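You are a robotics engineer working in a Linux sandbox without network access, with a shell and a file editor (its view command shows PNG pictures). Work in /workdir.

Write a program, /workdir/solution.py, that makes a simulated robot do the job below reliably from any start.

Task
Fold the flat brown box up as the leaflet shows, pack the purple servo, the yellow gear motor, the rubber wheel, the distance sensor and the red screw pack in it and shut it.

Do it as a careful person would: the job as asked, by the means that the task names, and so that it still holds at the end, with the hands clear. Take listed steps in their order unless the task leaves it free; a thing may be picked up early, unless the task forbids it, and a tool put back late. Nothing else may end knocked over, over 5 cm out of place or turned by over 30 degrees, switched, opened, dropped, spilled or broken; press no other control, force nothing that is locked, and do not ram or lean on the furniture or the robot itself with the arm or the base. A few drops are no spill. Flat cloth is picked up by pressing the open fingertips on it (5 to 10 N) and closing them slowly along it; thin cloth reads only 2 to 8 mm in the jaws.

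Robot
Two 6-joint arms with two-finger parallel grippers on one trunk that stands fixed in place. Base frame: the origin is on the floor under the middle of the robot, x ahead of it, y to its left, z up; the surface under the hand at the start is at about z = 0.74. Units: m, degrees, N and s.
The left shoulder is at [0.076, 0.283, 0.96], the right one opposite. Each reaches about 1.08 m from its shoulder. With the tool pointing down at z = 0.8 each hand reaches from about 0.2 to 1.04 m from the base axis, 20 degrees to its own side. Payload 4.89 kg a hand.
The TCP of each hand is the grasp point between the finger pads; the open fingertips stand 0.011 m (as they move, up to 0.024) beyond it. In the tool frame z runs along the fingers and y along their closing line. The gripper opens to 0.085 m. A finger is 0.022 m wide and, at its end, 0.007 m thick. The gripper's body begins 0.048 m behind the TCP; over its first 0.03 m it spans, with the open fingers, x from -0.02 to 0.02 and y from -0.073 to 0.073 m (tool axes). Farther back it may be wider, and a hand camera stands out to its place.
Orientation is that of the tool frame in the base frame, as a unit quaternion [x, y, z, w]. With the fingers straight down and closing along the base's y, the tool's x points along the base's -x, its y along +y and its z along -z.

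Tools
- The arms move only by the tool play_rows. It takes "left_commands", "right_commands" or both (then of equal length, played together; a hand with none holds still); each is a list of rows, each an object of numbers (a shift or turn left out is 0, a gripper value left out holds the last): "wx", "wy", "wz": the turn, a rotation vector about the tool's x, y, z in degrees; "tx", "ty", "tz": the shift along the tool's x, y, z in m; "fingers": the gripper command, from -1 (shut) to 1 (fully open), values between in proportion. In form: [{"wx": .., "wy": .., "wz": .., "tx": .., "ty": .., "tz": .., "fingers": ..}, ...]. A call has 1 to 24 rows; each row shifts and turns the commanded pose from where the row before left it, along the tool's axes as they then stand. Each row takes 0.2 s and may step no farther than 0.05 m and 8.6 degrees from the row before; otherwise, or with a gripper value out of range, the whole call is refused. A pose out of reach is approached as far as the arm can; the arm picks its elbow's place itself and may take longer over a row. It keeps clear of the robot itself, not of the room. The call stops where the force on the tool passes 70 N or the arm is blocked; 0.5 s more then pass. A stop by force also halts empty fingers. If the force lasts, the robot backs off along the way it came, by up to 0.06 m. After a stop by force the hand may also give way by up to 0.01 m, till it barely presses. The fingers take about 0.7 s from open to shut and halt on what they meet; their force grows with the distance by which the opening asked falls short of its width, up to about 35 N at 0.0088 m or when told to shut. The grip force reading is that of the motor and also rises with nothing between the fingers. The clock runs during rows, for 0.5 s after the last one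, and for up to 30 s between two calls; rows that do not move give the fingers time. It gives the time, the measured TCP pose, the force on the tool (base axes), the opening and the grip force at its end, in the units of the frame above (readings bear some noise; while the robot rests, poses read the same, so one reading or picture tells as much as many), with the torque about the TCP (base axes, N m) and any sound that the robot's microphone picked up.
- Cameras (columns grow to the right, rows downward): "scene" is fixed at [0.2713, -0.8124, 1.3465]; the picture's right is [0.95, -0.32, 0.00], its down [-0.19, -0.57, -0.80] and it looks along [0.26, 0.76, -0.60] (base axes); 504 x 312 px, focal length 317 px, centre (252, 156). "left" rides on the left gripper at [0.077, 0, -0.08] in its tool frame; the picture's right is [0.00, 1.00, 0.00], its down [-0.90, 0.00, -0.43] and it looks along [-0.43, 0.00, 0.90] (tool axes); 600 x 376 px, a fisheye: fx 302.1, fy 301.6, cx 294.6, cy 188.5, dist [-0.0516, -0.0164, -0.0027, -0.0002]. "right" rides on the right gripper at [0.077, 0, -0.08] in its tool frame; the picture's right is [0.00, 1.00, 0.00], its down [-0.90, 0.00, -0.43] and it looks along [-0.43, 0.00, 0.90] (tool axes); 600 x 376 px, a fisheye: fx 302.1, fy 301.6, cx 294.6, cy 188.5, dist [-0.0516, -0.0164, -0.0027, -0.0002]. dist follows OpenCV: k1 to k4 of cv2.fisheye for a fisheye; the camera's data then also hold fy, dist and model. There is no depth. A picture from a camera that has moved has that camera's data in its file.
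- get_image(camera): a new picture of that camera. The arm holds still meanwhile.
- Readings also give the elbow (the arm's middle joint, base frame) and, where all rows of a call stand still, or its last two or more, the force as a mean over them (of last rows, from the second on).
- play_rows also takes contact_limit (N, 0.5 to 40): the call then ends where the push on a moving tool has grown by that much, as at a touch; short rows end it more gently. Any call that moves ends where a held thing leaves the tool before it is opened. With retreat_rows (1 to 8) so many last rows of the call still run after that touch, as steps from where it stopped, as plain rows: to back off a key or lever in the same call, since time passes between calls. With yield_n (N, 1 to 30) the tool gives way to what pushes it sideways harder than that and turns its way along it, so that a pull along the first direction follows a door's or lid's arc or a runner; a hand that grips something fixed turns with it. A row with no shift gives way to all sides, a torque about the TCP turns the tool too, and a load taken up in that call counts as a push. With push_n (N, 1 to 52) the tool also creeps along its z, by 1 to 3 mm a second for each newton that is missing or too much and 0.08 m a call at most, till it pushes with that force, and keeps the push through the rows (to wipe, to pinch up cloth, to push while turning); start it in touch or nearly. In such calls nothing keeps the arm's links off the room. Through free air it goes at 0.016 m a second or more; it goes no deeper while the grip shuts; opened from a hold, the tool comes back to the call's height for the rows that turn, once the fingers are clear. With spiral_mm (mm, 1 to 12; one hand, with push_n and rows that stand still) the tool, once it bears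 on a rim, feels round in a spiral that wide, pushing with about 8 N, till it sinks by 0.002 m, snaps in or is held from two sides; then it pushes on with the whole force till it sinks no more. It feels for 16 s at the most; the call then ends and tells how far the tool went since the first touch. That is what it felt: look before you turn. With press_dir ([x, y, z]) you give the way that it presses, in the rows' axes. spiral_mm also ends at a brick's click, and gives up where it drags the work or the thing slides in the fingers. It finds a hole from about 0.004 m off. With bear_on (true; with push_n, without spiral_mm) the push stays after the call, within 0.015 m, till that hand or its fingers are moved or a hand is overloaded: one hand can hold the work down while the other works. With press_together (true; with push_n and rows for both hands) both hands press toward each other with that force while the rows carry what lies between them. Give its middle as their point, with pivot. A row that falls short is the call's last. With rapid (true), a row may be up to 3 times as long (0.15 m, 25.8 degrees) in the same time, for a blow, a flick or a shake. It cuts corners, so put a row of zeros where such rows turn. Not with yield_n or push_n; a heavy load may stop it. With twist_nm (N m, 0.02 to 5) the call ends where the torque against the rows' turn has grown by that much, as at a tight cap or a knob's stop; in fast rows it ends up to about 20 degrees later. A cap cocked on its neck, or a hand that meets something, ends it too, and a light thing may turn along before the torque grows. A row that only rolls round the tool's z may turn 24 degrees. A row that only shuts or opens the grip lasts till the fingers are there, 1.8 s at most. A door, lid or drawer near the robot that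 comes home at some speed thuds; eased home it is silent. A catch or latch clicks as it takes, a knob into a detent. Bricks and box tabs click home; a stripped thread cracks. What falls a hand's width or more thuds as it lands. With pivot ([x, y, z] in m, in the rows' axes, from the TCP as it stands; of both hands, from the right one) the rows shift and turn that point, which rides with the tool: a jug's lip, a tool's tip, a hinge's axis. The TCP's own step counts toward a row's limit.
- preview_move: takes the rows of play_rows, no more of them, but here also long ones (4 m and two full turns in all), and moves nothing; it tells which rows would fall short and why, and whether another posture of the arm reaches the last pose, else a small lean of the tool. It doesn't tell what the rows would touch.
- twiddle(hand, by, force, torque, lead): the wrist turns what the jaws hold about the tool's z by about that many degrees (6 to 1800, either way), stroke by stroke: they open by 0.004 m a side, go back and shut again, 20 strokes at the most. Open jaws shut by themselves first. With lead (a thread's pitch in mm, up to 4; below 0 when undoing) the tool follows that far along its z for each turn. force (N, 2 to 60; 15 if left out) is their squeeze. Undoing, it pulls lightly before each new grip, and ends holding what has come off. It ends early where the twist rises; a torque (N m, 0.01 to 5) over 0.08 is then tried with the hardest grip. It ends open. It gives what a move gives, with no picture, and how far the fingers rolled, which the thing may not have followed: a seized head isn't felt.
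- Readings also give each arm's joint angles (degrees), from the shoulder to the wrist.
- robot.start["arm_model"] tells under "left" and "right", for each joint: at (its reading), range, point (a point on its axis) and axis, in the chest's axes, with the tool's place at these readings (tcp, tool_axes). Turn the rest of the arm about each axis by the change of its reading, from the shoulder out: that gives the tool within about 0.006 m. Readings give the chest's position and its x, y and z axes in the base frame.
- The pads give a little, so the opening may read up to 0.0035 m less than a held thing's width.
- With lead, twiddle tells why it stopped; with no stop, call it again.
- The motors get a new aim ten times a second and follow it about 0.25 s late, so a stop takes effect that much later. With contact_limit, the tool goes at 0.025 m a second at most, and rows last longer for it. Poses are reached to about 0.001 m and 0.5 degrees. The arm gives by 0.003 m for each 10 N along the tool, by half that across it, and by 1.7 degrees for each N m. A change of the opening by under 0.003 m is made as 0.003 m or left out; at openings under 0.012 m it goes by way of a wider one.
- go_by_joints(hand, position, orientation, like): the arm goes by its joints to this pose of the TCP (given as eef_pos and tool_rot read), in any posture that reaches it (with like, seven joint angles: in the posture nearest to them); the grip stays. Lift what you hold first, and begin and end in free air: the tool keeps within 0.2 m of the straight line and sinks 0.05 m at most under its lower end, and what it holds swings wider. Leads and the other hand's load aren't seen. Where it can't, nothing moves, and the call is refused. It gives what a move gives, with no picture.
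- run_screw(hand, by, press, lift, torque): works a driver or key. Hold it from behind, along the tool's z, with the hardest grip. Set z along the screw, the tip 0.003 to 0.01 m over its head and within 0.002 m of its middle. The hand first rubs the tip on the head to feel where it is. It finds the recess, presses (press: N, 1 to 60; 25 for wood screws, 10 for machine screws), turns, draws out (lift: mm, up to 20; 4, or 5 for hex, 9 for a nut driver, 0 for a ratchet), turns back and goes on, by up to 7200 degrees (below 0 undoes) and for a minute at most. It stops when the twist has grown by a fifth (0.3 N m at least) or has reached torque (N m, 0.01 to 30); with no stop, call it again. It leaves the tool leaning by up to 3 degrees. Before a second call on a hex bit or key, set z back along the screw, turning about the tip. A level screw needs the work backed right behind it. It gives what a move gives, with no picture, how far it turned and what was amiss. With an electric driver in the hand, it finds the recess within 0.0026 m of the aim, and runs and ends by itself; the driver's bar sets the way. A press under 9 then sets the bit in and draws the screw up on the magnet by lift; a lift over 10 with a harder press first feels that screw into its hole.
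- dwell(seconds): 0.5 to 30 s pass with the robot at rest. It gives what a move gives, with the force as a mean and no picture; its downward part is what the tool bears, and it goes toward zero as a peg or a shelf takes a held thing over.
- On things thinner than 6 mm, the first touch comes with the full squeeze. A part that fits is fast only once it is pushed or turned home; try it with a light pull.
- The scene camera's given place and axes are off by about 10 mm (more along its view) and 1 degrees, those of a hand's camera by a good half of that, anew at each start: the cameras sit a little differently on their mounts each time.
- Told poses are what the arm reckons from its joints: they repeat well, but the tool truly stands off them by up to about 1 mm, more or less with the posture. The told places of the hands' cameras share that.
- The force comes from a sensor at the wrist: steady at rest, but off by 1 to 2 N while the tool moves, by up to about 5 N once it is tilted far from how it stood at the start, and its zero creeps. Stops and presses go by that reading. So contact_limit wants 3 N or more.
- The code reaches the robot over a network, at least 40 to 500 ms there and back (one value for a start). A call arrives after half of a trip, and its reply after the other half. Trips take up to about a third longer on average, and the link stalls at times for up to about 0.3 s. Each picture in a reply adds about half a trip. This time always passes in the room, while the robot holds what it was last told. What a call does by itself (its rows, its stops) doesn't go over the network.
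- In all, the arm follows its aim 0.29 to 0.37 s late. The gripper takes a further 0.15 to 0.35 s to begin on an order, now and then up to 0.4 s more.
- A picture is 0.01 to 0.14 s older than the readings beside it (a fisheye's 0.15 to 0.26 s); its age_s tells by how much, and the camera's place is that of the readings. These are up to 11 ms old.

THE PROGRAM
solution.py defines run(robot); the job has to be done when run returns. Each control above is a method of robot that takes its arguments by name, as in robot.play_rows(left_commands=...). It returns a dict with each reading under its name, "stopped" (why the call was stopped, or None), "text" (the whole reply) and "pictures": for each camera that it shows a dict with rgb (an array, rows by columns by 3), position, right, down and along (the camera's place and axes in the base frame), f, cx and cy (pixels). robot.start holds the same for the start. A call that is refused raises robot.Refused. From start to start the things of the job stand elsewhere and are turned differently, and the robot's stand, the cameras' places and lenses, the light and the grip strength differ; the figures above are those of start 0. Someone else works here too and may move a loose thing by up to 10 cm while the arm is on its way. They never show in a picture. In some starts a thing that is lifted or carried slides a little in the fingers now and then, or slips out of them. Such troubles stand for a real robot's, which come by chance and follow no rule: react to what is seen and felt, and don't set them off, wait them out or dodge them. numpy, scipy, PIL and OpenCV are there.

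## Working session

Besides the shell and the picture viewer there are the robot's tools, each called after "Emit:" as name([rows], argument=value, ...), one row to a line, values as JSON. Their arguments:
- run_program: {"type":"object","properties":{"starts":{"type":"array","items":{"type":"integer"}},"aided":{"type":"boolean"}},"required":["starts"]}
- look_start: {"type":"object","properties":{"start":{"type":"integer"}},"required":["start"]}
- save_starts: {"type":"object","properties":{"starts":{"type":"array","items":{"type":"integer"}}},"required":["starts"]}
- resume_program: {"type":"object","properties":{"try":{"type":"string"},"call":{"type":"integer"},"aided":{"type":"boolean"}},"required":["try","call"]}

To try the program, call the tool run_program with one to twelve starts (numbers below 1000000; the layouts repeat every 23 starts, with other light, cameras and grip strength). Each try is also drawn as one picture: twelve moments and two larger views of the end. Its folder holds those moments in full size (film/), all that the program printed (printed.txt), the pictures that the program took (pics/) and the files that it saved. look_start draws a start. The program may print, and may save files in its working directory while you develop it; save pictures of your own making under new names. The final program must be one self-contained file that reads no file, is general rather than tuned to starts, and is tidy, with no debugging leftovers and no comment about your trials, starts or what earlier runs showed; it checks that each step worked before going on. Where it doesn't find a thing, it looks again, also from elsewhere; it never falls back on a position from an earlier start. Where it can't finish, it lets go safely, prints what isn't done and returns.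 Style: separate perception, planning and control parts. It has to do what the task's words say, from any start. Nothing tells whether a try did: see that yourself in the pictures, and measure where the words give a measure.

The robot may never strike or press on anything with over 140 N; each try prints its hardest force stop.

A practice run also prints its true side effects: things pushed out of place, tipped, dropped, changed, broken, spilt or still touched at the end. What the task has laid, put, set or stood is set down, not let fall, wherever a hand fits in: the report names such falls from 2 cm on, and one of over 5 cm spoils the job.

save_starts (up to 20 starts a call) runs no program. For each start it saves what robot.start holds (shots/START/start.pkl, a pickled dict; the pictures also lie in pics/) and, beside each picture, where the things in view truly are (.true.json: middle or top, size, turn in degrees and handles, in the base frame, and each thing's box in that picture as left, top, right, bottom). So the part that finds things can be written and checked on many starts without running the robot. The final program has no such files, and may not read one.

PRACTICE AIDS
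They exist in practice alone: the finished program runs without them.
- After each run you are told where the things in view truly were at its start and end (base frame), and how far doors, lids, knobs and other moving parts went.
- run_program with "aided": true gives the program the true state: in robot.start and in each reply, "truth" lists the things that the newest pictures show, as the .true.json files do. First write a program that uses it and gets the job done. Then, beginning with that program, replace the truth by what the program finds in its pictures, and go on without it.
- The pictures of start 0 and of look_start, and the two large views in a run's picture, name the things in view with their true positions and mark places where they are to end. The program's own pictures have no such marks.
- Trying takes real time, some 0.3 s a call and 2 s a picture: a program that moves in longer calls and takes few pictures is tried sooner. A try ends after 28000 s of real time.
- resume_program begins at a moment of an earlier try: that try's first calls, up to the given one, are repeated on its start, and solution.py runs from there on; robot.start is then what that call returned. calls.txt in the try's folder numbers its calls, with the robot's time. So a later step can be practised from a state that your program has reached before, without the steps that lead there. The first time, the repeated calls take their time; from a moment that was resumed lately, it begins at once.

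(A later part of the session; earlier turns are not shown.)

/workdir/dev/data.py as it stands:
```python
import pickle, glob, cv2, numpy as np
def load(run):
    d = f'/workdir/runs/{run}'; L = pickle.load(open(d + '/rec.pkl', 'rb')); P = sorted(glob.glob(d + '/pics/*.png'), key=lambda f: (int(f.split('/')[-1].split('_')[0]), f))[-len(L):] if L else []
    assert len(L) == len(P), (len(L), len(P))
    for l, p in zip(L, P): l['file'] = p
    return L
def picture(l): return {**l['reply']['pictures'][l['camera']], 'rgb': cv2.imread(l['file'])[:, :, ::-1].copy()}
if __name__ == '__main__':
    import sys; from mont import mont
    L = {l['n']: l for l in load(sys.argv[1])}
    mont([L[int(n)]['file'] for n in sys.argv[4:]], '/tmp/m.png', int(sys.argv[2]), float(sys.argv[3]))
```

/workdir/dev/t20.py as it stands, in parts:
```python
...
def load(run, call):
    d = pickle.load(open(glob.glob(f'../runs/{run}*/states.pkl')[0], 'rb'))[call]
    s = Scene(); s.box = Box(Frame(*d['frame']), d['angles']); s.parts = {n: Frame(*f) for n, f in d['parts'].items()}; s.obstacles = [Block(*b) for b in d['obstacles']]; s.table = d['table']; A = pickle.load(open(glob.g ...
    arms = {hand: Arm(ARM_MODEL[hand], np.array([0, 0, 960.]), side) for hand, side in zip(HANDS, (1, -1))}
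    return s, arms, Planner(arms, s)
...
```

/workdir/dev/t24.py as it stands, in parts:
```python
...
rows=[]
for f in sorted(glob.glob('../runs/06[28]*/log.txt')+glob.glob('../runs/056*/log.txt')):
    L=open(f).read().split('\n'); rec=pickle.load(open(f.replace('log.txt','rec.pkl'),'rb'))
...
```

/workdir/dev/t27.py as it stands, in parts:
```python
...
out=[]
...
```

Emit:
run_program(starts=[230,249,250,251,252,248,240,241,244,245], aided=true)

```text
start 230: the program ran to its end; ended at 1041 s after 534 calls; force stops 0; side effects: none; picture: runs/069_start230/film.png
truly, at the start (base frame, m): flat brown box middle [0.423, -0.108, 0.741], turned 172.0 degrees; purple servo middle [0.495, 0.162, 0.75], turned 114.0 degrees; flat brown box inside top [0.423, -0.11, 0.743], turned 172.0 degrees; yellow gear motor middle [0.727, 0.214, 0.749], turned 131.0 degrees; rubber wheel middle [0.597, 0.21, 0.749], turned 67.0 degrees; distance sensor middle [0.707, 0.032, 0.749], turned -121.0 degrees; red screw pack middle [0.629, -0.004, 0.749], turned 67.0 degrees; flat brown box left back ear middle [0.519, -0.235, 0.741], turned to 0.0 degrees (shut 90.0, open 0.0); flat brown box left lid wing middle [0.494, -0.345, 0.741], turned to 0.0 degrees (shut 90.0, open 0.0); flat brown box left side middle [0.535, -0.124, 0.741], turned to -0.0 degrees (shut 90.0, open 0.0); box leaflet middle [0.817, -0.257, 0.873], turned -87.0 degrees; flat brown box back wall middle [0.407, -0.221, 0.741], turned to -0.0 degrees (shut 90.0, open 0.0); flat brown box lid middle [0.392, -0.327, 0.741], turned to 0.0 degrees (shut 90.0, open 0.0); flat brown box left front ear middle [0.551, -0.013, 0.741], turned to -0.0 degrees (shut 90.0, open 0.0); flat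 brown box lid flap middle [0.378, -0.43, 0.741], turned to 0.0 degrees (shut 90.0, open 0.0); flat brown box right back ear middle [0.296, -0.204, 0.741], turned to 0.0 degrees (shut 90.0, open 0.0)
truly, at the end (base frame, m): 
truly, parts that move: flat brown box left back ear turns from 90 (shut) to 0 (open) degrees: 0 at the start, -39.9 to 166.8 on the way, 89.8 at the end; flat brown box left lid wing turns from 90 (shut) to 0 (open) degrees: 0 at the start, 0 to 169.9 on the way, 88.5 at the end; flat brown box left side turns from 90 (shut) to 0 (open) degrees: -0 at the start, -0 to 151.3 on the way, 89.2 at the end; flat brown box back wall turns from 90 (shut) to 0 (open) degrees: -0 at the start, -0.2 to 90.5 on the way, 90.3 at the end; flat brown box lid turns from 90 (shut) to 0 (open) degrees: 0 at the start, -0.3 to 90 on the way, 90 at the end; flat brown box left front ear turns from 90 (shut) to 0 (open) degrees: -0 at the start, -39.9 to 142.8 on the way, 89.6 at the end; flat brown box lid flap turns from 90 (shut) to 0 (open) degrees: 0 at the start, 0 to 134.4 on the way, 90.2 at the end; flat brown box right back ear turns from 90 (shut) to 0 (open) degrees: 0 at the start, -74 to 168.3 on the way, 89.8 at the end
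#33 58s @423,-108,-8 e0.4,0.7,0.0 leaf -4,9,0 ser 1,-2,0 mot 1,-3,2 whe 3,0,0 sen -4,3,-0 pac 2,-1,-1
#317 box moved 3 e3.0,10.1,3.6
#317 drag left 25,40,0
#335 slip
#425 box moved 4 e-2.4,0.9,1.0
#443 box moved 3 e-2.8,0.2,1.0
#462 box moved 2 e-2.7,0.0,1.1
#532 box moved 17 e1.3,-0.7,0.1
The box is folded, packed and shut.
calls 534 sim 1041s real 1155s cpu 102s

start 249: the program ran to its end; ended at 1235 s after 581 calls; force stops 0; side effects: none; picture: runs/069_start249/film.png
truly, at the start (base frame, m): flat brown box middle [0.395, -0.163, 0.741], turned 167.0 degrees; purple servo middle [0.494, 0.146, 0.75], turned 19.0 degrees; flat brown box inside top [0.395, -0.164, 0.743], turned 167.0 degrees; yellow gear motor middle [0.368, 0.157, 0.749], turned -20.0 degrees; rubber wheel middle [0.646, 0.123, 0.749], turned -114.0 degrees; distance sensor middle [0.566, 0.163, 0.749], turned 142.0 degrees; red screw pack middle [0.5, 0.072, 0.749], turned -171.0 degrees; flat brown box left front ear middle [0.532, -0.08, 0.741], turned to -0.0 degrees (shut 90.0, open 0.0); box leaflet middle [0.637, -0.346, 0.873], turned -95.0 degrees; flat brown box left side middle [0.506, -0.189, 0.741], turned to -0.0 degrees (shut 90.0, open 0.0); flat brown box front wall middle [0.422, -0.053, 0.741], turned to -0.0 degrees (shut 90.0, open 0.0); flat brown box left back ear middle [0.479, -0.298, 0.741], turned to 0.0 degrees (shut 90.0, open 0.0); flat brown box wall top middle [0.429, -0.023, 0.741], turned to -0.0 degrees (shut 90.0, open 0.0); flat brown box inner wall middle [0.436, 0.005, 0.741], turned to -0.0 degrees (shut 90.0, open 0.0); flat brown box back wall middle [0.369, -0.273, 0.741], turned to -0.0 degrees (shut 90.0, open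 0.0); flat brown box left lid wing middle [0.443, -0.405, 0.741], turned to 0.0 degrees (shut 90.0, open 0.0)
truly, at the end (base frame, m): box leaflet middle [0.637, -0.346, 0.873], turned -95.0 degrees
truly, parts that move: flat brown box left front ear turns from 90 (shut) to 0 (open) degrees: -0 at the start, -44.4 to 144.6 on the way, 89.6 at the end; flat brown box left side turns from 90 (shut) to 0 (open) degrees: -0 at the start, -0 to 152.5 on the way, 89.4 at the end; flat brown box front wall turns from 90 (shut) to 0 (open) degrees: -0 at the start, -0 to 89.7 on the way, 89.5 at the end; flat brown box left back ear turns from 90 (shut) to 0 (open) degrees: 0 at the start, -44.4 to 172 on the way, 89.8 at the end; flat brown box wall top turns from 90 (shut) to 0 (open) degrees: -0 at the start, -0 to 129.3 on the way, 86.1 at the end; flat brown box inner wall turns from 90 (shut) to 0 (open) degrees: -0 at the start, -0 to 106.9 on the way, 93.1 at the end; flat brown box back wall turns from 90 (shut) to 0 (open) degrees: -0 at the start, -0.3 to 90.5 on the way, 90.2 at the end; flat brown box left lid wing turns from 90 (shut) to 0 (open) degrees: 0 at the start, 0 to 169.6 on the way, 88.5 at the end
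#33 60s @395,-163,-14 e0.0,0.0,-0.1 leaf 3,10,0 ser 1,1,-1 mot -0,2,-1 whe -1,1,0 sen -1,-1,0 pac -1,-0,0
#71 drag right -25,-0,0
#243 TROUBLE the inner wall did not go home
#366 box moved 4 e13.7,20.8,10.8
#366 drag left 90,77,-0
#579 box moved 20 e1.0,-0.0,0.0
The box is folded, packed and shut.
calls 581 sim 1235s real 1606s cpu 257s

start 250: the program ran to its end; ended at 1231 s after 533 calls; force stops 0; side effects: none; picture: runs/069_start250/film.png
truly, at the start (base frame, m): flat brown box middle [0.414, -0.138, 0.741], turned 165.0 degrees; purple servo middle [0.328, 0.112, 0.75], turned 115.0 degrees; flat brown box inside top [0.414, -0.14, 0.743], turned 165.0 degrees; yellow gear motor middle [0.633, 0.139, 0.749], turned -6.0 degrees; rubber wheel middle [0.65, 0.042, 0.749], turned 78.0 degrees; distance sensor middle [0.507, 0.106, 0.749], turned -4.0 degrees; red screw pack middle [0.431, 0.125, 0.749], turned -164.0 degrees; box leaflet middle [0.754, -0.295, 0.873], turned -80.0 degrees; flat brown box left back ear middle [0.495, -0.276, 0.741], turned to 0.0 degrees (shut 90.0, open 0.0); flat brown box left side middle [0.524, -0.167, 0.741], turned to -0.0 degrees (shut 90.0, open 0.0); flat brown box left lid wing middle [0.456, -0.382, 0.741], turned to 0.0 degrees (shut 90.0, open 0.0); flat brown box left front ear middle [0.552, -0.058, 0.741], turned to -0.0 degrees (shut 90.0, open 0.0); flat brown box back wall middle [0.385, -0.248, 0.741], turned to -0.0 degrees (shut 90.0, open 0.0); flat brown box inner wall middle [0.459, 0.029, 0.741], turned to -0.0 degrees (shut 90.0, open 0.0); flat brown box lid middle [0.357, -0.352, 0.741], turned to 0.0 degrees (shut 90.0, open 0.0); flat brown box wall top middle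 [0.451, 0.0, 0.741], turned to -0.0 degrees (shut 90.0, open 0.0)
truly, at the end (base frame, m): 
truly, parts that move: flat brown box left back ear turns from 90 (shut) to 0 (open) degrees: 0 at the start, -50 to 167.7 on the way, 89.7 at the end; flat brown box left side turns from 90 (shut) to 0 (open) degrees: -0 at the start, -0 to 154.1 on the way, 89.5 at the end; flat brown box left lid wing turns from 90 (shut) to 0 (open) degrees: 0 at the start, 0 to 168.7 on the way, 88.7 at the end; flat brown box left front ear turns from 90 (shut) to 0 (open) degrees: -0 at the start, -50.1 to 145 on the way, 89.6 at the end; flat brown box back wall turns from 90 (shut) to 0 (open) degrees: -0 at the start, -0.2 to 90.5 on the way, 90.2 at the end; flat brown box inner wall turns from 90 (shut) to 0 (open) degrees: -0 at the start, -0 to 108.9 on the way, 96 at the end; flat brown box lid turns from 90 (shut) to 0 (open) degrees: 0 at the start, -0.2 to 92.2 on the way, 92.2 at the end; flat brown box wall top turns from 90 (shut) to 0 (open) degrees: -0 at the start, -0 to 129 on the way, 83.1 at the end
#31 64s @414,-139,-15 e0.5,-0.7,-0.2 leaf -2,6,0 ser -0,0,-1 mot 2,1,-2 whe -1,-2,0 sen 1,0,1 pac -1,0,0
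#317 box moved 1 e4.4,16.2,2.9
#317 drag left 25,80,0
#531 box moved 16 e0.5,-2.3,0.1
The box is folded, packed and shut.
calls 533 sim 1231s real 1427s cpu 123s

start 251: the program ran to its end; ended at 1060 s after 542 calls; force stops 0; side effects: none; picture: runs/069_start251/film.png
truly, at the start (base frame, m): flat brown box middle [0.482, -0.203, 0.741], turned -173.0 degrees; purple servo middle [0.432, 0.091, 0.75], turned -166.0 degrees; flat brown box inside top [0.482, -0.204, 0.743], turned -173.0 degrees; yellow gear motor middle [0.67, 0.01, 0.749], turned -45.0 degrees; rubber wheel middle [0.608, 0.229, 0.749], turned -177.0 degrees; distance sensor middle [0.529, 0.066, 0.749], turned -101.0 degrees; red screw pack middle [0.58, 0.146, 0.749], turned 147.0 degrees; box leaflet middle [0.77, -0.306, 0.873], turned -101.0 degrees; flat brown box left back ear middle [0.607, -0.301, 0.741], turned to 0.0 degrees (shut 90.0, open 0.0); flat brown box left side middle [0.594, -0.189, 0.741], turned to -0.0 degrees (shut 90.0, open 0.0); flat brown box left lid wing middle [0.61, -0.413, 0.741], turned to 0.0 degrees (shut 90.0, open 0.0); flat brown box back wall middle [0.495, -0.315, 0.741], turned to -0.0 degrees (shut 90.0, open 0.0); flat brown box lid middle [0.508, -0.422, 0.741], turned to 0.0 degrees (shut 90.0, open 0.0); flat brown box left front ear middle [0.58, -0.077, 0.741], turned to -0.0 degrees (shut 90.0, open 0.0); flat brown box front wall middle [0.468, -0.09, 0.741], turned to -0.0 degrees (shut 90.0, open 0.0); flat brown box right back ear middle [0.383, -0.328, 0.741], turned to 0.0 degrees (shut 90.0, open 0.0)
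truly, at the end (base frame, m): 
truly, parts that move: flat brown box left back ear turns from 90 (shut) to 0 (open) degrees: 0 at the start, -45.5 to 167.6 on the way, 89.8 at the end; flat brown box left side turns from 90 (shut) to 0 (open) degrees: -0 at the start, -0 to 152.9 on the way, 89.3 at the end; flat brown box left lid wing turns from 90 (shut) to 0 (open) degrees: 0 at the start, 0 to 172 on the way, 90.2 at the end; flat brown box back wall turns from 90 (shut) to 0 (open) degrees: -0 at the start, -0.2 to 90.5 on the way, 90.3 at the end; flat brown box lid turns from 90 (shut) to 0 (open) degrees: 0 at the start, -0.3 to 90.6 on the way, 90.6 at the end; flat brown box left front ear turns from 90 (shut) to 0 (open) degrees: -0 at the start, -45.5 to 142.7 on the way, 89.6 at the end; flat brown box front wall turns from 90 (shut) to 0 (open) degrees: -0 at the start, -0 to 90 on the way, 89.5 at the end; flat brown box right back ear turns from 90 (shut) to 0 (open) degrees: 0 at the start, -44.2 to 168.9 on the way, 89.8 at the end
#32 57s @481,-202,7 e-0.2,0.4,-0.0 leaf -2,9,0 ser 1,-2,-0 mot -0,1,0 whe 0,-2,0 sen -1,-0,0 pac 1,-1,0
#286 drag left -25,-0,0
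#325 drag left 50,40,0
#540 box moved 15 e0.8,-0.0,0.1
The box is folded, packed and shut.
calls 542 sim 1060s real 1385s cpu 125s

start 252: the program ran to its end; ended at 1187 s after 558 calls; force stops 1, the hardest at 70 N; side effects: none; picture: runs/069_start252/film.png
truly, at the start (base frame, m): flat brown box middle [0.443, -0.217, 0.741], turned -159.0 degrees; purple servo middle [0.295, -0.002, 0.75], turned -138.0 degrees; flat brown box inside top [0.444, -0.218, 0.743], turned -159.0 degrees; yellow gear motor middle [0.431, 0.053, 0.749], turned 179.0 degrees; rubber wheel middle [0.675, 0.075, 0.749], turned 85.0 degrees; distance sensor middle [0.661, -0.182, 0.749], turned -77.0 degrees; red screw pack middle [0.701, -0.094, 0.749], turned 68.0 degrees; box leaflet middle [0.768, -0.496, 0.873], turned -89.0 degrees; flat brown box lid flap middle [0.559, -0.52, 0.741], turned to 0.0 degrees (shut 90.0, open 0.0); flat brown box lid middle [0.522, -0.423, 0.741], turned to 0.0 degrees (shut 90.0, open 0.0); flat brown box left lid wing middle [0.619, -0.39, 0.741], turned to 0.0 degrees (shut 90.0, open 0.0); flat brown box right lid wing middle [0.428, -0.463, 0.741], turned to 0.0 degrees (shut 90.0, open 0.0); flat brown box left front ear middle [0.508, -0.071, 0.741], turned to -0.0 degrees (shut 90.0, open 0.0); flat brown box back wall middle [0.484, -0.322, 0.741], turned to -0.0 degrees (shut 90.0, open 0.0); flat brown box left back ear middle [0.589, -0.281, 0.741], turned to 0.0 degrees (shut 90.0, open 0.0); flat brown box right back ear middle [0.378, -0.362, 0.741], turned to 0.0 degrees (shut 90.0, open 0.0)
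truly, at the end (base frame, m): 
truly, parts that move: flat brown box lid flap turns from 90 (shut) to 0 (open) degrees: 0 at the start, 0 to 134.4 on the way, 89 at the end; flat brown box lid turns from 90 (shut) to 0 (open) degrees: 0 at the start, -0.2 to 91.3 on the way, 91.3 at the end; flat brown box left lid wing turns from 90 (shut) to 0 (open) degrees: 0 at the start, 0 to 166.5 on the way, 87.2 at the end; flat brown box right lid wing turns from 90 (shut) to 0 (open) degrees: 0 at the start, 0 to 172 on the way, 90.6 at the end; flat brown box left front ear turns from 90 (shut) to 0 (open) degrees: -0 at the start, -41.2 to 143.3 on the way, 89.6 at the end; flat brown box back wall turns from 90 (shut) to 0 (open) degrees: -0 at the start, -0.2 to 90.5 on the way, 90.3 at the end; flat brown box left back ear turns from 90 (shut) to 0 (open) degrees: 0 at the start, -41.2 to 167.9 on the way, 89.8 at the end; flat brown box right back ear turns from 90 (shut) to 0 (open) degrees: 0 at the start, -43.1 to 169.6 on the way, 89.8 at the end
#36 68s @443,-218,21 e-0.7,-0.4,0.1 leaf 6,10,0 ser 1,-2,3 mot 1,-1,1 whe 2,-0,0 sen -1,2,0 pac 0,-1,-0
  320 r 8r -141.0,-239.6,0.0 F 1,-2,1 g0.0 stopped right hand): the force on the tool passed its limit at 70 N (the reading
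#320 TROUBLE the fingertip digs into the table
#347 drag left 50,80,0
#556 box moved 18 e0.5,-0.8,-0.1
The box is folded, packed and shut.
calls 558 sim 1187s real 1486s cpu 132s

start 248: the program ran to its end; ended at 1210 s after 573 calls; force stops 0; side effects: none; picture: runs/069_start248/film.png
truly, at the start (base frame, m): flat brown box middle [0.651, -0.154, 0.741], turned -103.0 degrees; purple servo middle [0.424, 0.001, 0.75], turned 129.0 degrees; flat brown box inside top [0.653, -0.155, 0.743], turned -103.0 degrees; yellow gear motor middle [0.506, 0.108, 0.749], turned -153.0 degrees; rubber wheel middle [0.387, -0.052, 0.749], turned -146.0 degrees; distance sensor middle [0.634, 0.138, 0.749], turned -124.0 degrees; red screw pack middle [0.571, 0.218, 0.749], turned 144.0 degrees; flat brown box right side middle [0.626, -0.265, 0.741], turned to -0.0 degrees (shut 90.0, open 0.0); flat brown box front wall middle [0.541, -0.129, 0.741], turned to -0.0 degrees (shut 90.0, open 0.0); flat brown box right front ear middle [0.516, -0.239, 0.741], turned to -0.0 degrees (shut 90.0, open 0.0); flat brown box wall top middle [0.512, -0.122, 0.741], turned to -0.0 degrees (shut 90.0, open 0.0); flat brown box inner wall middle [0.483, -0.115, 0.741], turned to -0.0 degrees (shut 90.0, open 0.0); flat brown box back wall middle [0.762, -0.18, 0.741], turned to -0.0 degrees (shut 90.0, open 0.0); flat brown box left side middle [0.677, -0.044, 0.741], turned to -0.0 degrees (shut 90.0, open 0.0); flat brown box right back ear middle [0.735, -0.29, 0.741], turned to 0.0 degrees (shut 90.0, open 0.0); flat brown box left front ear middle [0.568, -0.019, 0.741], turned to -0.0 degrees (shut 90.0, open 0.0)
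truly, at the end (base frame, m): door lever middle [0.644, 0.66, 1.021], turned to -0.0 degrees (shut 0.0, open 40.0); door middle [0.44, 0.864, 0.999], turned to 0.0 degrees (shut 0.0, open 100.0)
truly, parts that move: flat brown box right side turns from 90 (shut) to 0 (open) degrees: -0 at the start, -0 to 160.5 on the way, 89.3 at the end; flat brown box front wall turns from 90 (shut) to 0 (open) degrees: -0 at the start, -0 to 90.3 on the way, 89.5 at the end; flat brown box right front ear turns from 90 (shut) to 0 (open) degrees: -0 at the start, -72 to 143.7 on the way, 89.6 at the end; flat brown box wall top turns from 90 (shut) to 0 (open) degrees: -0 at the start, -0 to 128.6 on the way, 85.4 at the end; flat brown box inner wall turns from 90 (shut) to 0 (open) degrees: -0 at the start, -0 to 108.9 on the way, 93.8 at the end; flat brown box back wall turns from 90 (shut) to 0 (open) degrees: -0 at the start, -0.2 to 90.5 on the way, 90.2 at the end; flat brown box left side turns from 90 (shut) to 0 (open) degrees: -0 at the start, -0 to 153.2 on the way, 89.3 at the end; flat brown box right back ear turns from 90 (shut) to 0 (open) degrees: 0 at the start, -72 to 167.9 on the way, 89.7 at the end
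#39 79s @652,-154,77 e0.5,-0.3,-0.1 leaf 938,25,872 notruth ser 2,0,-3 mot 1,-2,2 whe -0,-1,0 sen -2,-2,-2 pac 2,-1,0
#300 drag left -25,40,0
#317 slip
#393 drag left 25,40,-20
#431 drag left 50,0,-10
#571 box moved 16 e2.1,-0.7,0.2
The box is folded, packed and shut.
calls 573 sim 1210s real 1373s cpu 68s

start 240: the program ran to its end; ended at 1349 s after 576 calls; force stops 0; side effects: none; picture: runs/069_start240/film.png
truly, at the start (base frame, m): flat brown box middle [0.322, -0.077, 0.741], turned 179.0 degrees; purple servo middle [0.274, 0.184, 0.75], turned 111.0 degrees; flat brown box inside top [0.322, -0.078, 0.743], turned 179.0 degrees; yellow gear motor middle [0.432, 0.153, 0.749], turned 166.0 degrees; rubber wheel middle [0.536, 0.118, 0.749], turned -12.0 degrees; distance sensor middle [0.527, 0.188, 0.749], turned 56.0 degrees; red screw pack middle [0.612, 0.099, 0.749], turned 82.0 degrees; box leaflet middle [0.699, -0.22, 0.873], turned -74.0 degrees; door lever middle [0.922, 0.461, 1.021], turned to -0.0 degrees (shut 0.0, open 40.0); flat brown box left back ear middle [0.434, -0.19, 0.741], turned to 0.0 degrees (shut 90.0, open 0.0); flat brown box left side middle [0.436, -0.078, 0.741], turned to -0.0 degrees (shut 90.0, open 0.0); flat brown box left lid wing middle [0.423, -0.302, 0.741], turned to 0.0 degrees (shut 90.0, open 0.0); flat brown box left front ear middle [0.436, 0.035, 0.741], turned to -0.0 degrees (shut 90.0, open 0.0); flat brown box back wall middle [0.321, -0.19, 0.741], turned to -0.0 degrees (shut 90.0, open 0.0); flat brown box lid middle [0.32, -0.298, 0.741], turned to 0.0 degrees (shut 90.0, open 0.0); door middle [0.922, 0.75, 0.999], turned to 0.0 degrees (shut 0.0, open 100.0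)
truly, at the end (base frame, m): flat brown box middle [0.408, -0.035, 0.741], turned 179.0 degrees; purple servo middle [0.451, -0.077, 0.753], turned -90.0 degrees; flat brown box inside top [0.408, -0.037, 0.743], turned 179.0 degrees; yellow gear motor middle [0.453, -0.003, 0.752], turned 89.0 degrees; rubber wheel middle [0.378, -0.071, 0.752], turned -161.0 degrees; distance sensor middle [0.487, 0.083, 0.75], turned 131.0 degrees; red screw pack middle [0.612, 0.099, 0.749], turned 82.0 degrees; flat brown box lid flap middle [0.405, -0.231, 0.937], turned to 50.3 degrees (shut 90.0, open 0.0); flat brown box lid middle [0.405, -0.203, 0.845], turned to 28.0 degrees (shut 90.0, open 0.0)
truly, parts that move: door lever turns from 0 (shut) to 40 (open) degrees: -0 at the start, -0 to -0 on the way, -0 at the end; flat brown box left back ear turns from 90 (shut) to 0 (open) degrees: 0 at the start, -57.4 to 167.6 on the way, 88.3 at the end; flat brown box left side turns from 90 (shut) to 0 (open) degrees: -0 at the start, -0 to 156 on the way, 88.8 at the end; flat brown box left lid wing turns from 90 (shut) to 0 (open) degrees: 0 at the start, 0 to 170.1 on the way, 89.8 at the end; flat brown box left front ear turns from 90 (shut) to 0 (open) degrees: -0 at the start, -57.4 to 143.5 on the way, 89.6 at the end; flat brown box back wall turns from 90 (shut) to 0 (open) degrees: -0 at the start, -0.2 to 89.1 on the way, 34.9 at the end; flat brown box lid turns from 90 (shut) to 0 (open) degrees: 0 at the start, -0.2 to 50.4 on the way, 28 at the end; door turns from 0 (shut) to 100 (open) degrees: 0 at the start, 0 to 0 on the way, 0 at the end
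#35 72s @322,-78,-1 e-0.2,-1.3,0.0 leaf -3,6,0 ser 1,0,0 mot -1,0,-1 whe 1,-1,0 sen 1,-2,-0 pac -1,-2,0
#76 drag left 50,-40,0
#339 box moved 1 e7.0,14.7,5.3
#339 drag left 42,74,0
#489 TROUBLE the distance sensor is not in the jaws
#508 TROUBLE the left hand did not arrive
#529 TROUBLE the distance sensor is not to be seen
#551 TROUBLE the distance sensor is not to be seen
#573 TROUBLE the distance sensor is not to be seen
Not done, as the distance sensor is not to be seen: pack the distance sensor; pack the red screw pack; shut the lid
calls 576 sim 1349s real 1638s cpu 165s

start 241: the program ran to its end; ended at 1165 s after 539 calls; force stops 0; side effects: none; picture: runs/069_start241/film.png
truly, at the start (base frame, m): flat brown box middle [0.4, -0.16, 0.741], turned -178.0 degrees; purple servo middle [0.317, 0.118, 0.75], turned -63.0 degrees; flat brown box inside top [0.4, -0.161, 0.743], turned -178.0 degrees; yellow gear motor middle [0.473, 0.101, 0.749], turned 174.0 degrees; rubber wheel middle [0.602, -0.039, 0.749], turned -151.0 degrees; distance sensor middle [0.46, 0.175, 0.749], turned -20.0 degrees; red screw pack middle [0.62, 0.137, 0.749], turned 42.0 degrees; flat brown box left back ear middle [0.516, -0.268, 0.741], turned to 0.0 degrees (shut 90.0, open 0.0); flat brown box left side middle [0.513, -0.156, 0.741], turned to -0.0 degrees (shut 90.0, open 0.0); box leaflet middle [0.708, -0.365, 0.873], turned -76.0 degrees; flat brown box back wall middle [0.404, -0.273, 0.741], turned to -0.0 degrees (shut 90.0, open 0.0); door lever middle [0.922, 0.411, 1.021], turned to -0.0 degrees (shut 0.0, open 40.0); flat brown box left lid wing middle [0.51, -0.381, 0.741], turned to 0.0 degrees (shut 90.0, open 0.0); flat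 brown box left front ear middle [0.509, -0.043, 0.741], turned to -0.0 degrees (shut 90.0, open 0.0); flat brown box lid middle [0.407, -0.381, 0.741], turned to 0.0 degrees (shut 90.0, open 0.0); flat brown box front wall middle [0.396, -0.046, 0.741], turned to -0.0 degrees (shut 90.0, open 0.0)
truly, at the end (base frame, m): box leaflet middle [0.708, -0.365, 0.873], turned -76.0 degrees
truly, parts that move: flat brown box left back ear turns from 90 (shut) to 0 (open) degrees: 0 at the start, -40.9 to 167.9 on the way, 90 at the end; flat brown box left side turns from 90 (shut) to 0 (open) degrees: -0 at the start, -0 to 151.5 on the way, 89.4 at the end; flat brown box back wall turns from 90 (shut) to 0 (open) degrees: -0 at the start, -0.2 to 90.5 on the way, 90 at the end; door lever turns from 0 (shut) to 40 (open) degrees: -0 at the start, -0 to -0 on the way, -0 at the end; flat brown box left lid wing turns from 90 (shut) to 0 (open) degrees: 0 at the start, 0 to 168.8 on the way, 88.6 at the end; flat brown box left front ear turns from 90 (shut) to 0 (open) degrees: -0 at the start, -40.9 to 143.4 on the way, 89.6 at the end; flat brown box lid turns from 90 (shut) to 0 (open) degrees: 0 at the start, -0.7 to 91.7 on the way, 91.7 at the end; flat brown box front wall turns from 90 (shut) to 0 (open) degrees: -0 at the start, -0 to 91.1 on the way, 89.5 at the end
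#34 box moved 2 e5.1,-0.9,-0.0
#34 64s @400,-160,2 e0.5,-0.9,0.0 leaf 6,1,0 ser -0,0,0 mot -1,0,0 whe -2,2,0 sen 1,2,0 pac 2,-0,0
#318 drag left 0,-40,10
#537 box moved 14 e2.7,-1.8,0.1
The box is folded, packed and shut.
calls 539 sim 1165s real 1438s cpu 144s

start 244: the program ran to its end; ended at 1052 s after 539 calls; force stops 0; side effects: none; picture: runs/069_start244/film.png
truly, at the start (base frame, m): flat brown box middle [0.484, -0.104, 0.741], turned -171.0 degrees; purple servo middle [0.376, 0.144, 0.75], turned -121.0 degrees; flat brown box inside top [0.484, -0.105, 0.743], turned -171.0 degrees; yellow gear motor middle [0.446, 0.158, 0.749], turned -82.0 degrees; rubber wheel middle [0.663, 0.051, 0.749], turned 17.0 degrees; distance sensor middle [0.721, -0.105, 0.749], turned -45.0 degrees; red screw pack middle [0.563, 0.155, 0.749], turned 103.0 degrees; box leaflet middle [0.797, -0.369, 0.873], turned -87.0 degrees; flat brown box left lid wing middle [0.621, -0.309, 0.741], turned to 0.0 degrees (shut 90.0, open 0.0); flat brown box left back ear middle [0.613, -0.197, 0.741], turned to 0.0 degrees (shut 90.0, open 0.0); flat brown box lid middle [0.519, -0.322, 0.741], turned to 0.0 degrees (shut 90.0, open 0.0); flat brown box lid flap middle [0.536, -0.424, 0.741], turned to 0.0 degrees (shut 90.0, open 0.0); flat brown box back wall middle [0.502, -0.216, 0.741], turned to -0.0 degrees (shut 90.0, open 0.0); flat brown box left side middle [0.596, -0.086, 0.741], turned to -0.0 degrees (shut 90.0, open 0.0); flat brown box inner wall middle [0.456, 0.067, 0.741], turned to -0.0 degrees (shut 90.0, open 0.0); flat brown box left front ear middle [0.577, 0.025, 0.741], turned to -0.0 degrees (shut 90.0, open 0.0)
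truly, at the end (base frame, m): 
truly, parts that move: flat brown box left lid wing turns from 90 (shut) to 0 (open) degrees: 0 at the start, 0 to 172 on the way, 90.3 at the end; flat brown box left back ear turns from 90 (shut) to 0 (open) degrees: 0 at the start, -39.8 to 168 on the way, 90 at the end; flat brown box lid turns from 90 (shut) to 0 (open) degrees: 0 at the start, -0.2 to 90.1 on the way, 90.1 at the end; flat brown box lid flap turns from 90 (shut) to 0 (open) degrees: 0 at the start, 0 to 133.7 on the way, 90.2 at the end; flat brown box back wall turns from 90 (shut) to 0 (open) degrees: -0 at the start, -0.2 to 90.5 on the way, 90.3 at the end; flat brown box left side turns from 90 (shut) to 0 (open) degrees: -0 at the start, -0 to 151.2 on the way, 89.3 at the end; flat brown box inner wall turns from 90 (shut) to 0 (open) degrees: -0 at the start, -0 to 108.1 on the way, 96.4 at the end; flat brown box left front ear turns from 90 (shut) to 0 (open) degrees: -0 at the start, -39.9 to 145.3 on the way, 89.6 at the end
#31 box moved 2 e4.8,-1.8,-0.0
#31 57s @483,-103,9 e-0.7,0.7,0.0 leaf 1,12,0 ser -1,-3,1 mot -2,-0,1 whe 1,1,0 sen -0,2,0 pac 2,1,0
#179 346s BAD fw=8/0 wt=7/19 iw=0/3 e0.1,-0.6,-0.3
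#194 slip
#537 box moved 17 e-0.4,0.1,-0.3
The box is folded, packed and shut.
calls 539 sim 1052s real 1221s cpu 70s

start 245: the program ran to its end; ended at 1203 s after 554 calls; force stops 0; side effects: none; picture: runs/069_start245/film.png
truly, at the start (base frame, m): flat brown box middle [0.4, -0.164, 0.741], turned -179.0 degrees; purple servo middle [0.257, 0.113, 0.75], turned -67.0 degrees; flat brown box inside top [0.4, -0.166, 0.743], turned -179.0 degrees; yellow gear motor middle [0.647, 0.106, 0.749], turned 78.0 degrees; rubber wheel middle [0.453, 0.15, 0.749], turned -132.0 degrees; distance sensor middle [0.577, 0.147, 0.749], turned -40.0 degrees; red screw pack middle [0.64, -0.045, 0.749], turned 106.0 degrees; flat brown box left side middle [0.514, -0.163, 0.741], turned to -0.0 degrees (shut 90.0, open 0.0); flat brown box left back ear middle [0.515, -0.275, 0.741], turned to 0.0 degrees (shut 90.0, open 0.0); door lever middle [0.922, 0.411, 1.021], turned to -0.0 degrees (shut 0.0, open 40.0); box leaflet middle [0.724, -0.359, 0.873], turned -77.0 degrees; flat brown box back wall middle [0.402, -0.278, 0.741], turned to -0.0 degrees (shut 90.0, open 0.0); flat brown box left front ear middle [0.512, -0.05, 0.741], turned to -0.0 degrees (shut 90.0, open 0.0); flat brown box left lid wing middle [0.506, -0.388, 0.741], turned to 0.0 degrees (shut 90.0, open 0.0); flat brown box front wall middle [0.399, -0.051, 0.741], turned to -0.0 degrees (shut 90.0, open 0.0); flat brown box lid middle [0.404, -0.386, 0.741], turned to 0.0 degrees (shut 90.0, open 0.0)
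truly, at the end (base frame, m): 
truly, parts that move: flat brown box left side turns from 90 (shut) to 0 (open) degrees: -0 at the start, -0 to 150.1 on the way, 89.4 at the end; flat brown box left back ear turns from 90 (shut) to 0 (open) degrees: 0 at the start, -35.9 to 168 on the way, 90 at the end; door lever turns from 0 (shut) to 40 (open) degrees: -0 at the start, -0 to -0 on the way, -0 at the end; flat brown box back wall turns from 90 (shut) to 0 (open) degrees: -0 at the start, -0.2 to 90.5 on the way, 90.4 at the end; flat brown box left front ear turns from 90 (shut) to 0 (open) degrees: -0 at the start, -35.9 to 141.1 on the way, 89.6 at the end; flat brown box left lid wing turns from 90 (shut) to 0 (open) degrees: 0 at the start, 0 to 170.7 on the way, 89.5 at the end; flat brown box front wall turns from 90 (shut) to 0 (open) degrees: -0 at the start, -0 to 90.3 on the way, 89.5 at the end; flat brown box lid turns from 90 (shut) to 0 (open) degrees: 0 at the start, -0.2 to 91.4 on the way, 91.4 at the end
#33 64s @400,-164,1 e-0.5,0.4,-0.1 leaf 3,9,0 ser -3,-1,-4 mot 2,-0,0 whe -1,-2,0 sen -0,2,-0 pac 1,-1,0
#73 slip
#324 drag left 80,40,0
#475 TROUBLE the distance sensor is not in the jaws
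#552 box moved 17 e2.0,0.0,0.1
The box is folded, packed and shut.
calls 554 sim 1203s real 1510s cpu 151s
```

```bash
cd /workdir/dev; export OMP_NUM_THREADS=1; ./lg 069_start240 482 512 170; echo; ./lg 069_start245 468 477 150; cat > /tmp/q2.py <<'E'
import pickle, numpy as np, glob
for run,lo,hi in (('069_start240',480,520),('069_start245',466,495)):
  L=pickle.load(open(f'/workdir/runs/{run}/rec.pkl','rb')); last=None
  for e in L:
    for t in e['reply'].get('truth',[]):
        d={k:v for k,v in t.items() if k not in('name','box','seen','size')}
        if t['name']=='distance sensor' and lo<e['n']<hi and d!=last: print(e['n'], d); last=d
print()
for f in sorted(glob.glob('/workdir/runs/069*/rec.pkl')):
    L=pickle.load(open(f,'rb')); out={}
    for e in L:
        for t in e['reply'].get('truth',[]):
            if t['name'].split()[0] in ('purple','yellow','rubber','distance','red') and t['foot_top_z'][1]>0.785:
                out[t['name'].split()[-1]]=(round(t['foot_top_z'][0]*1000-740), t.get('tilt'))
    if out: print(f.split('/')[-2], out)
E
python3 /tmp/q2.py; grep -h -A4 "see distance sensor" ../runs/069*/log.txt | grep " 1r " | cut -c1-60
```

```text
  482 l 6r -31.2,-36.3,129.9 F 0,0,0 g51.2 
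#483 see rubber wheel -0.1,0.4,0.0
#483 1127s wheel l off 0,-0 z3 yaw -160 tilt 0
  484 l 9r 117.7,224.7,129.9 F 0,0,1 g51.2 
  485 l 1r 117.7,224.7,129.9 F -0,0,1 g42.0 
#486 see distance sensor -1.2,-0.6,-0.5
  487 l 4r 115.3,223.4,62.2 F 0,0,1 g42.0 
  488 l 9r 115.5,223.6,5.2 F -0,1,1 g42.0 
  489 l 1r 115.5,223.5,5.3 F -0,0,0 g0.0 
#489 TROUBLE the distance sensor is not in the jaws
  490 l 12r 116.5,224.0,129.7 F -0,0,0 g0.0 
  492 l 17r 9.1,235.8,330.4 F -0,0,1 g0.0 
  493 r 6r 18.1,-364.3,329.9 F 1,-1,-1 g0.0 
  496 l 6r 149.6,156.7,329.7 F 0,0,0 g0.0 
  497 r 6r 156.4,-222.7,330.6 F -0,-0,-0 g0.0 
#499 box moved 3 e-0.0,-1.0,-0.4
  500 l 15r 108.9,160.1,130.0 F -0,0,1 g0.0 
  501 r 10r 4.8,-523.1,330.0 F 0,1,-1 g0.0 
  502 l 1r 109.2,160.5,129.8 F 0,1,0 g42.4 
#503 see distance sensor -1.5,-0.8,-1.0
  504 l 4r 108.3,159.3,62.0 F -0,0,1 g42.4 
  505 l 9r 109.4,159.2,5.0 F -1,0,1 g42.4 
  506 l 1r 109.3,159.1,6.4 F -1,1,4 g15.6 
  507 l 5r 108.7,159.1,100.8 F -0,0,1 g15.6 
  508 l 19r 52.7,85.3,189.2 F -0,0,1 g0.0 heard: thud stopped in row 10 (left hand): the held thing left the tool; the commanded pose is now the measured one
#508 TROUBLE the left hand did not arrive
  510 l 19r 5.3,236.4,329.9 F -0,0,0 g0.0 
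  511 r 6r 20.4,-363.2,330.3 F 0,-0,-1 g0.0 

  468 l 6r -30.1,-35.8,130.1 F -1,-0,1 g50.4 
#469 see rubber wheel 0.2,-0.8,0.0
#469 1019s wheel l off -0,-1 z3 yaw 141 tilt 0
  470 l 19r 113.6,252.1,129.5 F -1,-1,1 g50.4 
  471 l 1r 113.5,252.1,129.4 F -1,-1,0 g42.5 
#472 see distance sensor 0.7,-0.2,-0.5
  473 l 4r 112.1,250.7,62.6 F -0,-0,1 g42.5 
  474 l 9r 111.7,250.7,5.3 F -1,-1,1 g42.5 
  475 l 1r 111.8,250.7,5.4 F -1,-1,1 g0.0 
#475 TROUBLE the distance sensor is not in the jaws
  476 l 12r 113.6,252.1,129.1 F -1,-1,0 g0.0 
  477 l 2r 113.6,252.1,130.4 F -1,-1,0 g0.0 
483 {'centre': [0.527, 0.188, 0.749], 'yaw': 56.0, 'tilt': 0, 'foot_top_z': [0.74, 0.758]}
491 {'centre': [0.521, 0.122, 0.749], 'yaw': 58.0, 'tilt': 0, 'foot_top_z': [0.74, 0.758]}
509 {'centre': [0.487, 0.083, 0.75], 'yaw': 131.0, 'tilt': 105, 'foot_top_z': [0.737, 0.763]}
469 {'centre': [0.577, 0.147, 0.749], 'yaw': -40.0, 'tilt': 0, 'foot_top_z': [0.74, 0.758]}
478 {'centre': [0.574, 0.052, 0.749], 'yaw': -51.0, 'tilt': 0, 'foot_top_z': [0.74, 0.758]}

069_start230 {'servo': (96, 0), 'motor': (96, 0), 'wheel': (98, 0), 'sensor': (94, 1), 'pack': (97, 1)}
069_start240 {'servo': (96, 0), 'motor': (94, 0), 'wheel': (97, 1)}
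069_start241 {'servo': (96, 0), 'motor': (95, 0), 'wheel': (96, 2), 'sensor': (93, 0), 'pack': (95, 0)}
069_start244 {'servo': (97, 0), 'motor': (95, 0), 'wheel': (97, 1), 'sensor': (94, 0), 'pack': (97, 0)}
069_start245 {'servo': (96, 0), 'motor': (96, 0), 'wheel': (96, 0), 'sensor': (94, 0), 'pack': (95, 0)}
069_start248 {'servo': (94, 0), 'motor': (95, 1), 'wheel': (96, 1), 'sensor': (94, 1), 'pack': (96, 0)}
069_start249 {'servo': (96, 0), 'motor': (96, 1), 'wheel': (96, 0), 'sensor': (94, 1), 'pack': (96, 1)}
069_start250 {'servo': (96, 0), 'motor': (96, 0), 'wheel': (97, 0), 'sensor': (94, 0), 'pack': (96, 0)}
069_start251 {'servo': (96, 0), 'motor': (95, 0), 'wheel': (97, 0), 'sensor': (94, 0), 'pack': (96, 0)}
069_start252 {'servo': (95, 0), 'motor': (95, 0), 'wheel': (97, 0), 'sensor': (94, 0), 'pack': (97, 0)}
  474 l 1r 258.6,119.2,6.3 F 1,1,0 g15.7 
  488 l 1r 184.2,76.8,129.4 F 0,1,0 g54.9 
  489 l 1r 115.5,223.5,5.3 F -0,0,0 g0.0 
  506 l 1r 109.3,159.1,6.4 F -1,1,4 g15.6 
  474 r 1r 145.2,334.9,6.5 F 1,-0,2 g15.6 
  489 l 1r 294.2,266.3,131.5 F 0,0,0 g51.7 
  476 l 1r 248.3,-58.0,6.9 F -0,2,2 g22.1 
  491 l 1r 135.8,227.6,130.3 F -1,-0,-0 g54.4 
  475 l 1r 111.8,250.7,5.4 F -1,-1,1 g0.0 
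  493 l 1r 107.7,156.4,5.9 F -1,1,4 g15.6 
  506 l 1r 170.8,55.5,129.8 F -1,-1,0 g54.7 
  511 l 1r 198.6,97.8,6.4 F -1,1,4 g15.6 
  525 l 1r 214.4,199.8,129.8 F -1,-0,1 g54.4 
  521 l 1r 38.5,270.4,6.7 F 0,-0,3 g15.6 
  534 l 1r -3.9,163.7,130.7 F 1,0,-0 g54.8 
  473 l 1r 16.6,174.1,6.6 F -0,1,4 g15.3 
  486 l 1r -61.0,171.8,131.0 F 0,0,1 g54.5 
  479 l 1r 65.6,200.2,6.4 F -1,0,4 g15.5 
  498 l 1r 175.5,-142.3,6.2 F 0,-0,1 g15.6 
  511 l 1r 242.2,-74.4,129.9 F 0,0,0 g54.3 
```

```bash
cd /workdir/dev; export OMP_NUM_THREADS=1; sed -i "s#glob.glob('../runs/06\[28\]\*/log.txt')+glob.glob('../runs/056\*/log.txt')#glob.glob('../runs/069*/log.txt')#" t24.py; python3 t24.py | head -24; ./lg 069_start252 310 335 100 | grep -v "^  3[23][1-9]"; grep " plan nw" ../runs/069_start252/log.txt; cat /tmp/reh.txt; python3 data.py 069_start240 3 1 509 512 516 520 524 528
```

```text
069_start244 ns r -19 393 0.0,0.0,-1.0 0 -0.0
069_start252 fw l -27 541 0.0,0.0,-1.0 0 -0.0
069_start252 wt l -28 529 0.0,0.0,-1.0 0 -0.0
069_start248 fw l 29 648 0.0,0.0,-1.0 0 -0.0
069_start248 wt l 30 641 0.0,0.0,-1.0 0 0.0
069_start250 ns l 40 555 0.0,0.0,-1.0 0 -0.0
069_start249 ns l 45 573 0.0,0.0,-1.0 0 -0.0
069_start230 ns r -46 391 0.0,0.0,-1.0 0 -0.0
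069_start251 fw l -49 570 0.0,0.0,-1.0 0 0.0
069_start251 wt l -51 560 0.0,0.0,-1.0 0 0.0
069_start230 nw l 51 732 -0.0,-0.3,-0.9 0 0.27
069_start241 fw l -54 498 0.0,0.0,-1.0 0 -0.0
069_start244 fw l -55 494 0.0,0.0,-1.0 0 -0.0
069_start245 fw l -55 502 0.0,0.0,-1.0 0 0.0
069_start244 wt l -56 479 0.0,0.0,-1.0 0 -0.0
069_start241 wt l -56 489 0.0,0.0,-1.0 0 -0.0
069_start245 ns l 56 614 -0.0,-0.3,-0.9 0 0.29
069_start245 wt l -57 493 0.0,0.0,-1.0 0 0.0
069_start252 nw r 58 332 0.0,0.0,-1.0 1 -0.0
069_start240 ns l 59 554 0.0,0.0,-1.0 0 -0.01
069_start245 nw l 59 819 -0.0,-0.3,-0.9 0 0.29
069_start240 fw l -61 452 0.0,0.0,-1.0 0 -0.0
069_start241 ns l 62 615 0.0,0.0,-1.0 0 -0.0
069_start240 wt l -62 445 0.0,0.0,-1.0 0 0.0
#310 box moved 1 e-1.0,0.4,0.4
  311 l 4r 25.6,-230.2,62.2 F -1,0,-0 g0.0 
  312 l 7r 25.5,-230.4,14.4 F -1,1,-1 g0.0 
  313 l 10rP 25.6,-230.6,8.1 F -8,15,46 g0.0 
  314 l 5rP 25.3,-230.4,8.4 F 1,-8,44 g0.0 
  315 r 4r -145.0,-238.5,62.1 F -0,-1,0 g0.0 
  316 r 8r -144.8,-238.5,7.0 F -0,-2,-0 g0.0 
  317 r 2r -145.0,-238.0,2.2 F 0,-1,-1 g0.0 
  318 r 9r -145.0,-238.8,0.0 F -2,-0,4 g0.0 
  319 r 3r -145.0,-238.8,0.0 F -2,-0,4 g0.0 
  320 r 8r -141.0,-239.6,0.0 F 1,-2,1 g0.0 stopped in row 4 (right hand): the force on the tool pass
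#320 TROUBLE the fingertip digs into the table
  330 r 6r 102.7,-92.6,330.0 F -0,-1,-0 g0.0 
#332 box moved 2 e-1.2,-0.8,-0.0
 plan nw r at -144,-238,7 z0.0,0.0,-1.0 aid 25,-230 z-0.4,-0.4,-0.8
 plan nw l at -144,-222,9 z-0.0,-0.3,-0.9 aid 0,-230 z-0.3,0.3,-0.9
0 @423,-108,-8 l r l l r r l l l r r r D25,40,0 l r r r L L L L pack:l4 r
1 @431,-228,4 l l l l r r l l l r r r D-0,-40,0 r r r r L L L L pack:l4 r
2 @632,-139,57 l r l l r r l l l r r D0,40,0 l r r D0,0,-10 r l:r5 L L L R pack:l4 r
3 @438,-189,-20 l l l l r r l l l r r r D25,80,0 l r r r L L L L pack:l4 r
4 @739,-156,-13 r l l l r r l l l r r r l r r r R motor:r11 L sensor:r4 pack:l4 r
5 @461,-107,-5 l r l l r r l l l r r r l r r r L L L L pack:l4 r
6 @364,-32,-5 l l l l r r l l l r r l D0,40,0 l r r l:r4 L R L R pack:l4 r
7 @495,-219,-9 l l l l r r l l l r r r D-0,40,0 l r r r L L L L pack:l4 r
8 @441,-163,-23 l l l l r r l l l r r r D50,40,0 l r r r L L L L pack:l4 r
9 @449,-127,6 l l l l r r l l l r r D-25,0,0 r D25,40,0 l r r r L L L L pack:l4 r
10 @322,-76,-1 r D50,-40,0 l l l r r l l l r r r D25,80,0 l r r r L L L L pack:l4 r
11 @400,-160,2 l l l l r r l l l r r l D50,40,0 l r r r L L L R pack:l4 r
12 @437,-157,-15 l l l l r r l l l r r r D50,40,0 l r r r R L L L pack:l4 r
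13 @470,-80,-5 l l l l r r l l l r r r l r r r L L L R pack:l4 r
14 @483,-103,9 l r l l r r l l l r r r l r r r L L L sensor:l5 pack:l4 r
15 @401,-164,1 l l l l r r l l l r r r D0,-40,10 r r r r L L L L pack:l4 r
16 @443,-41,-14 l l l l r r l l l r r l l r r r L L L L pack:l4 r
```

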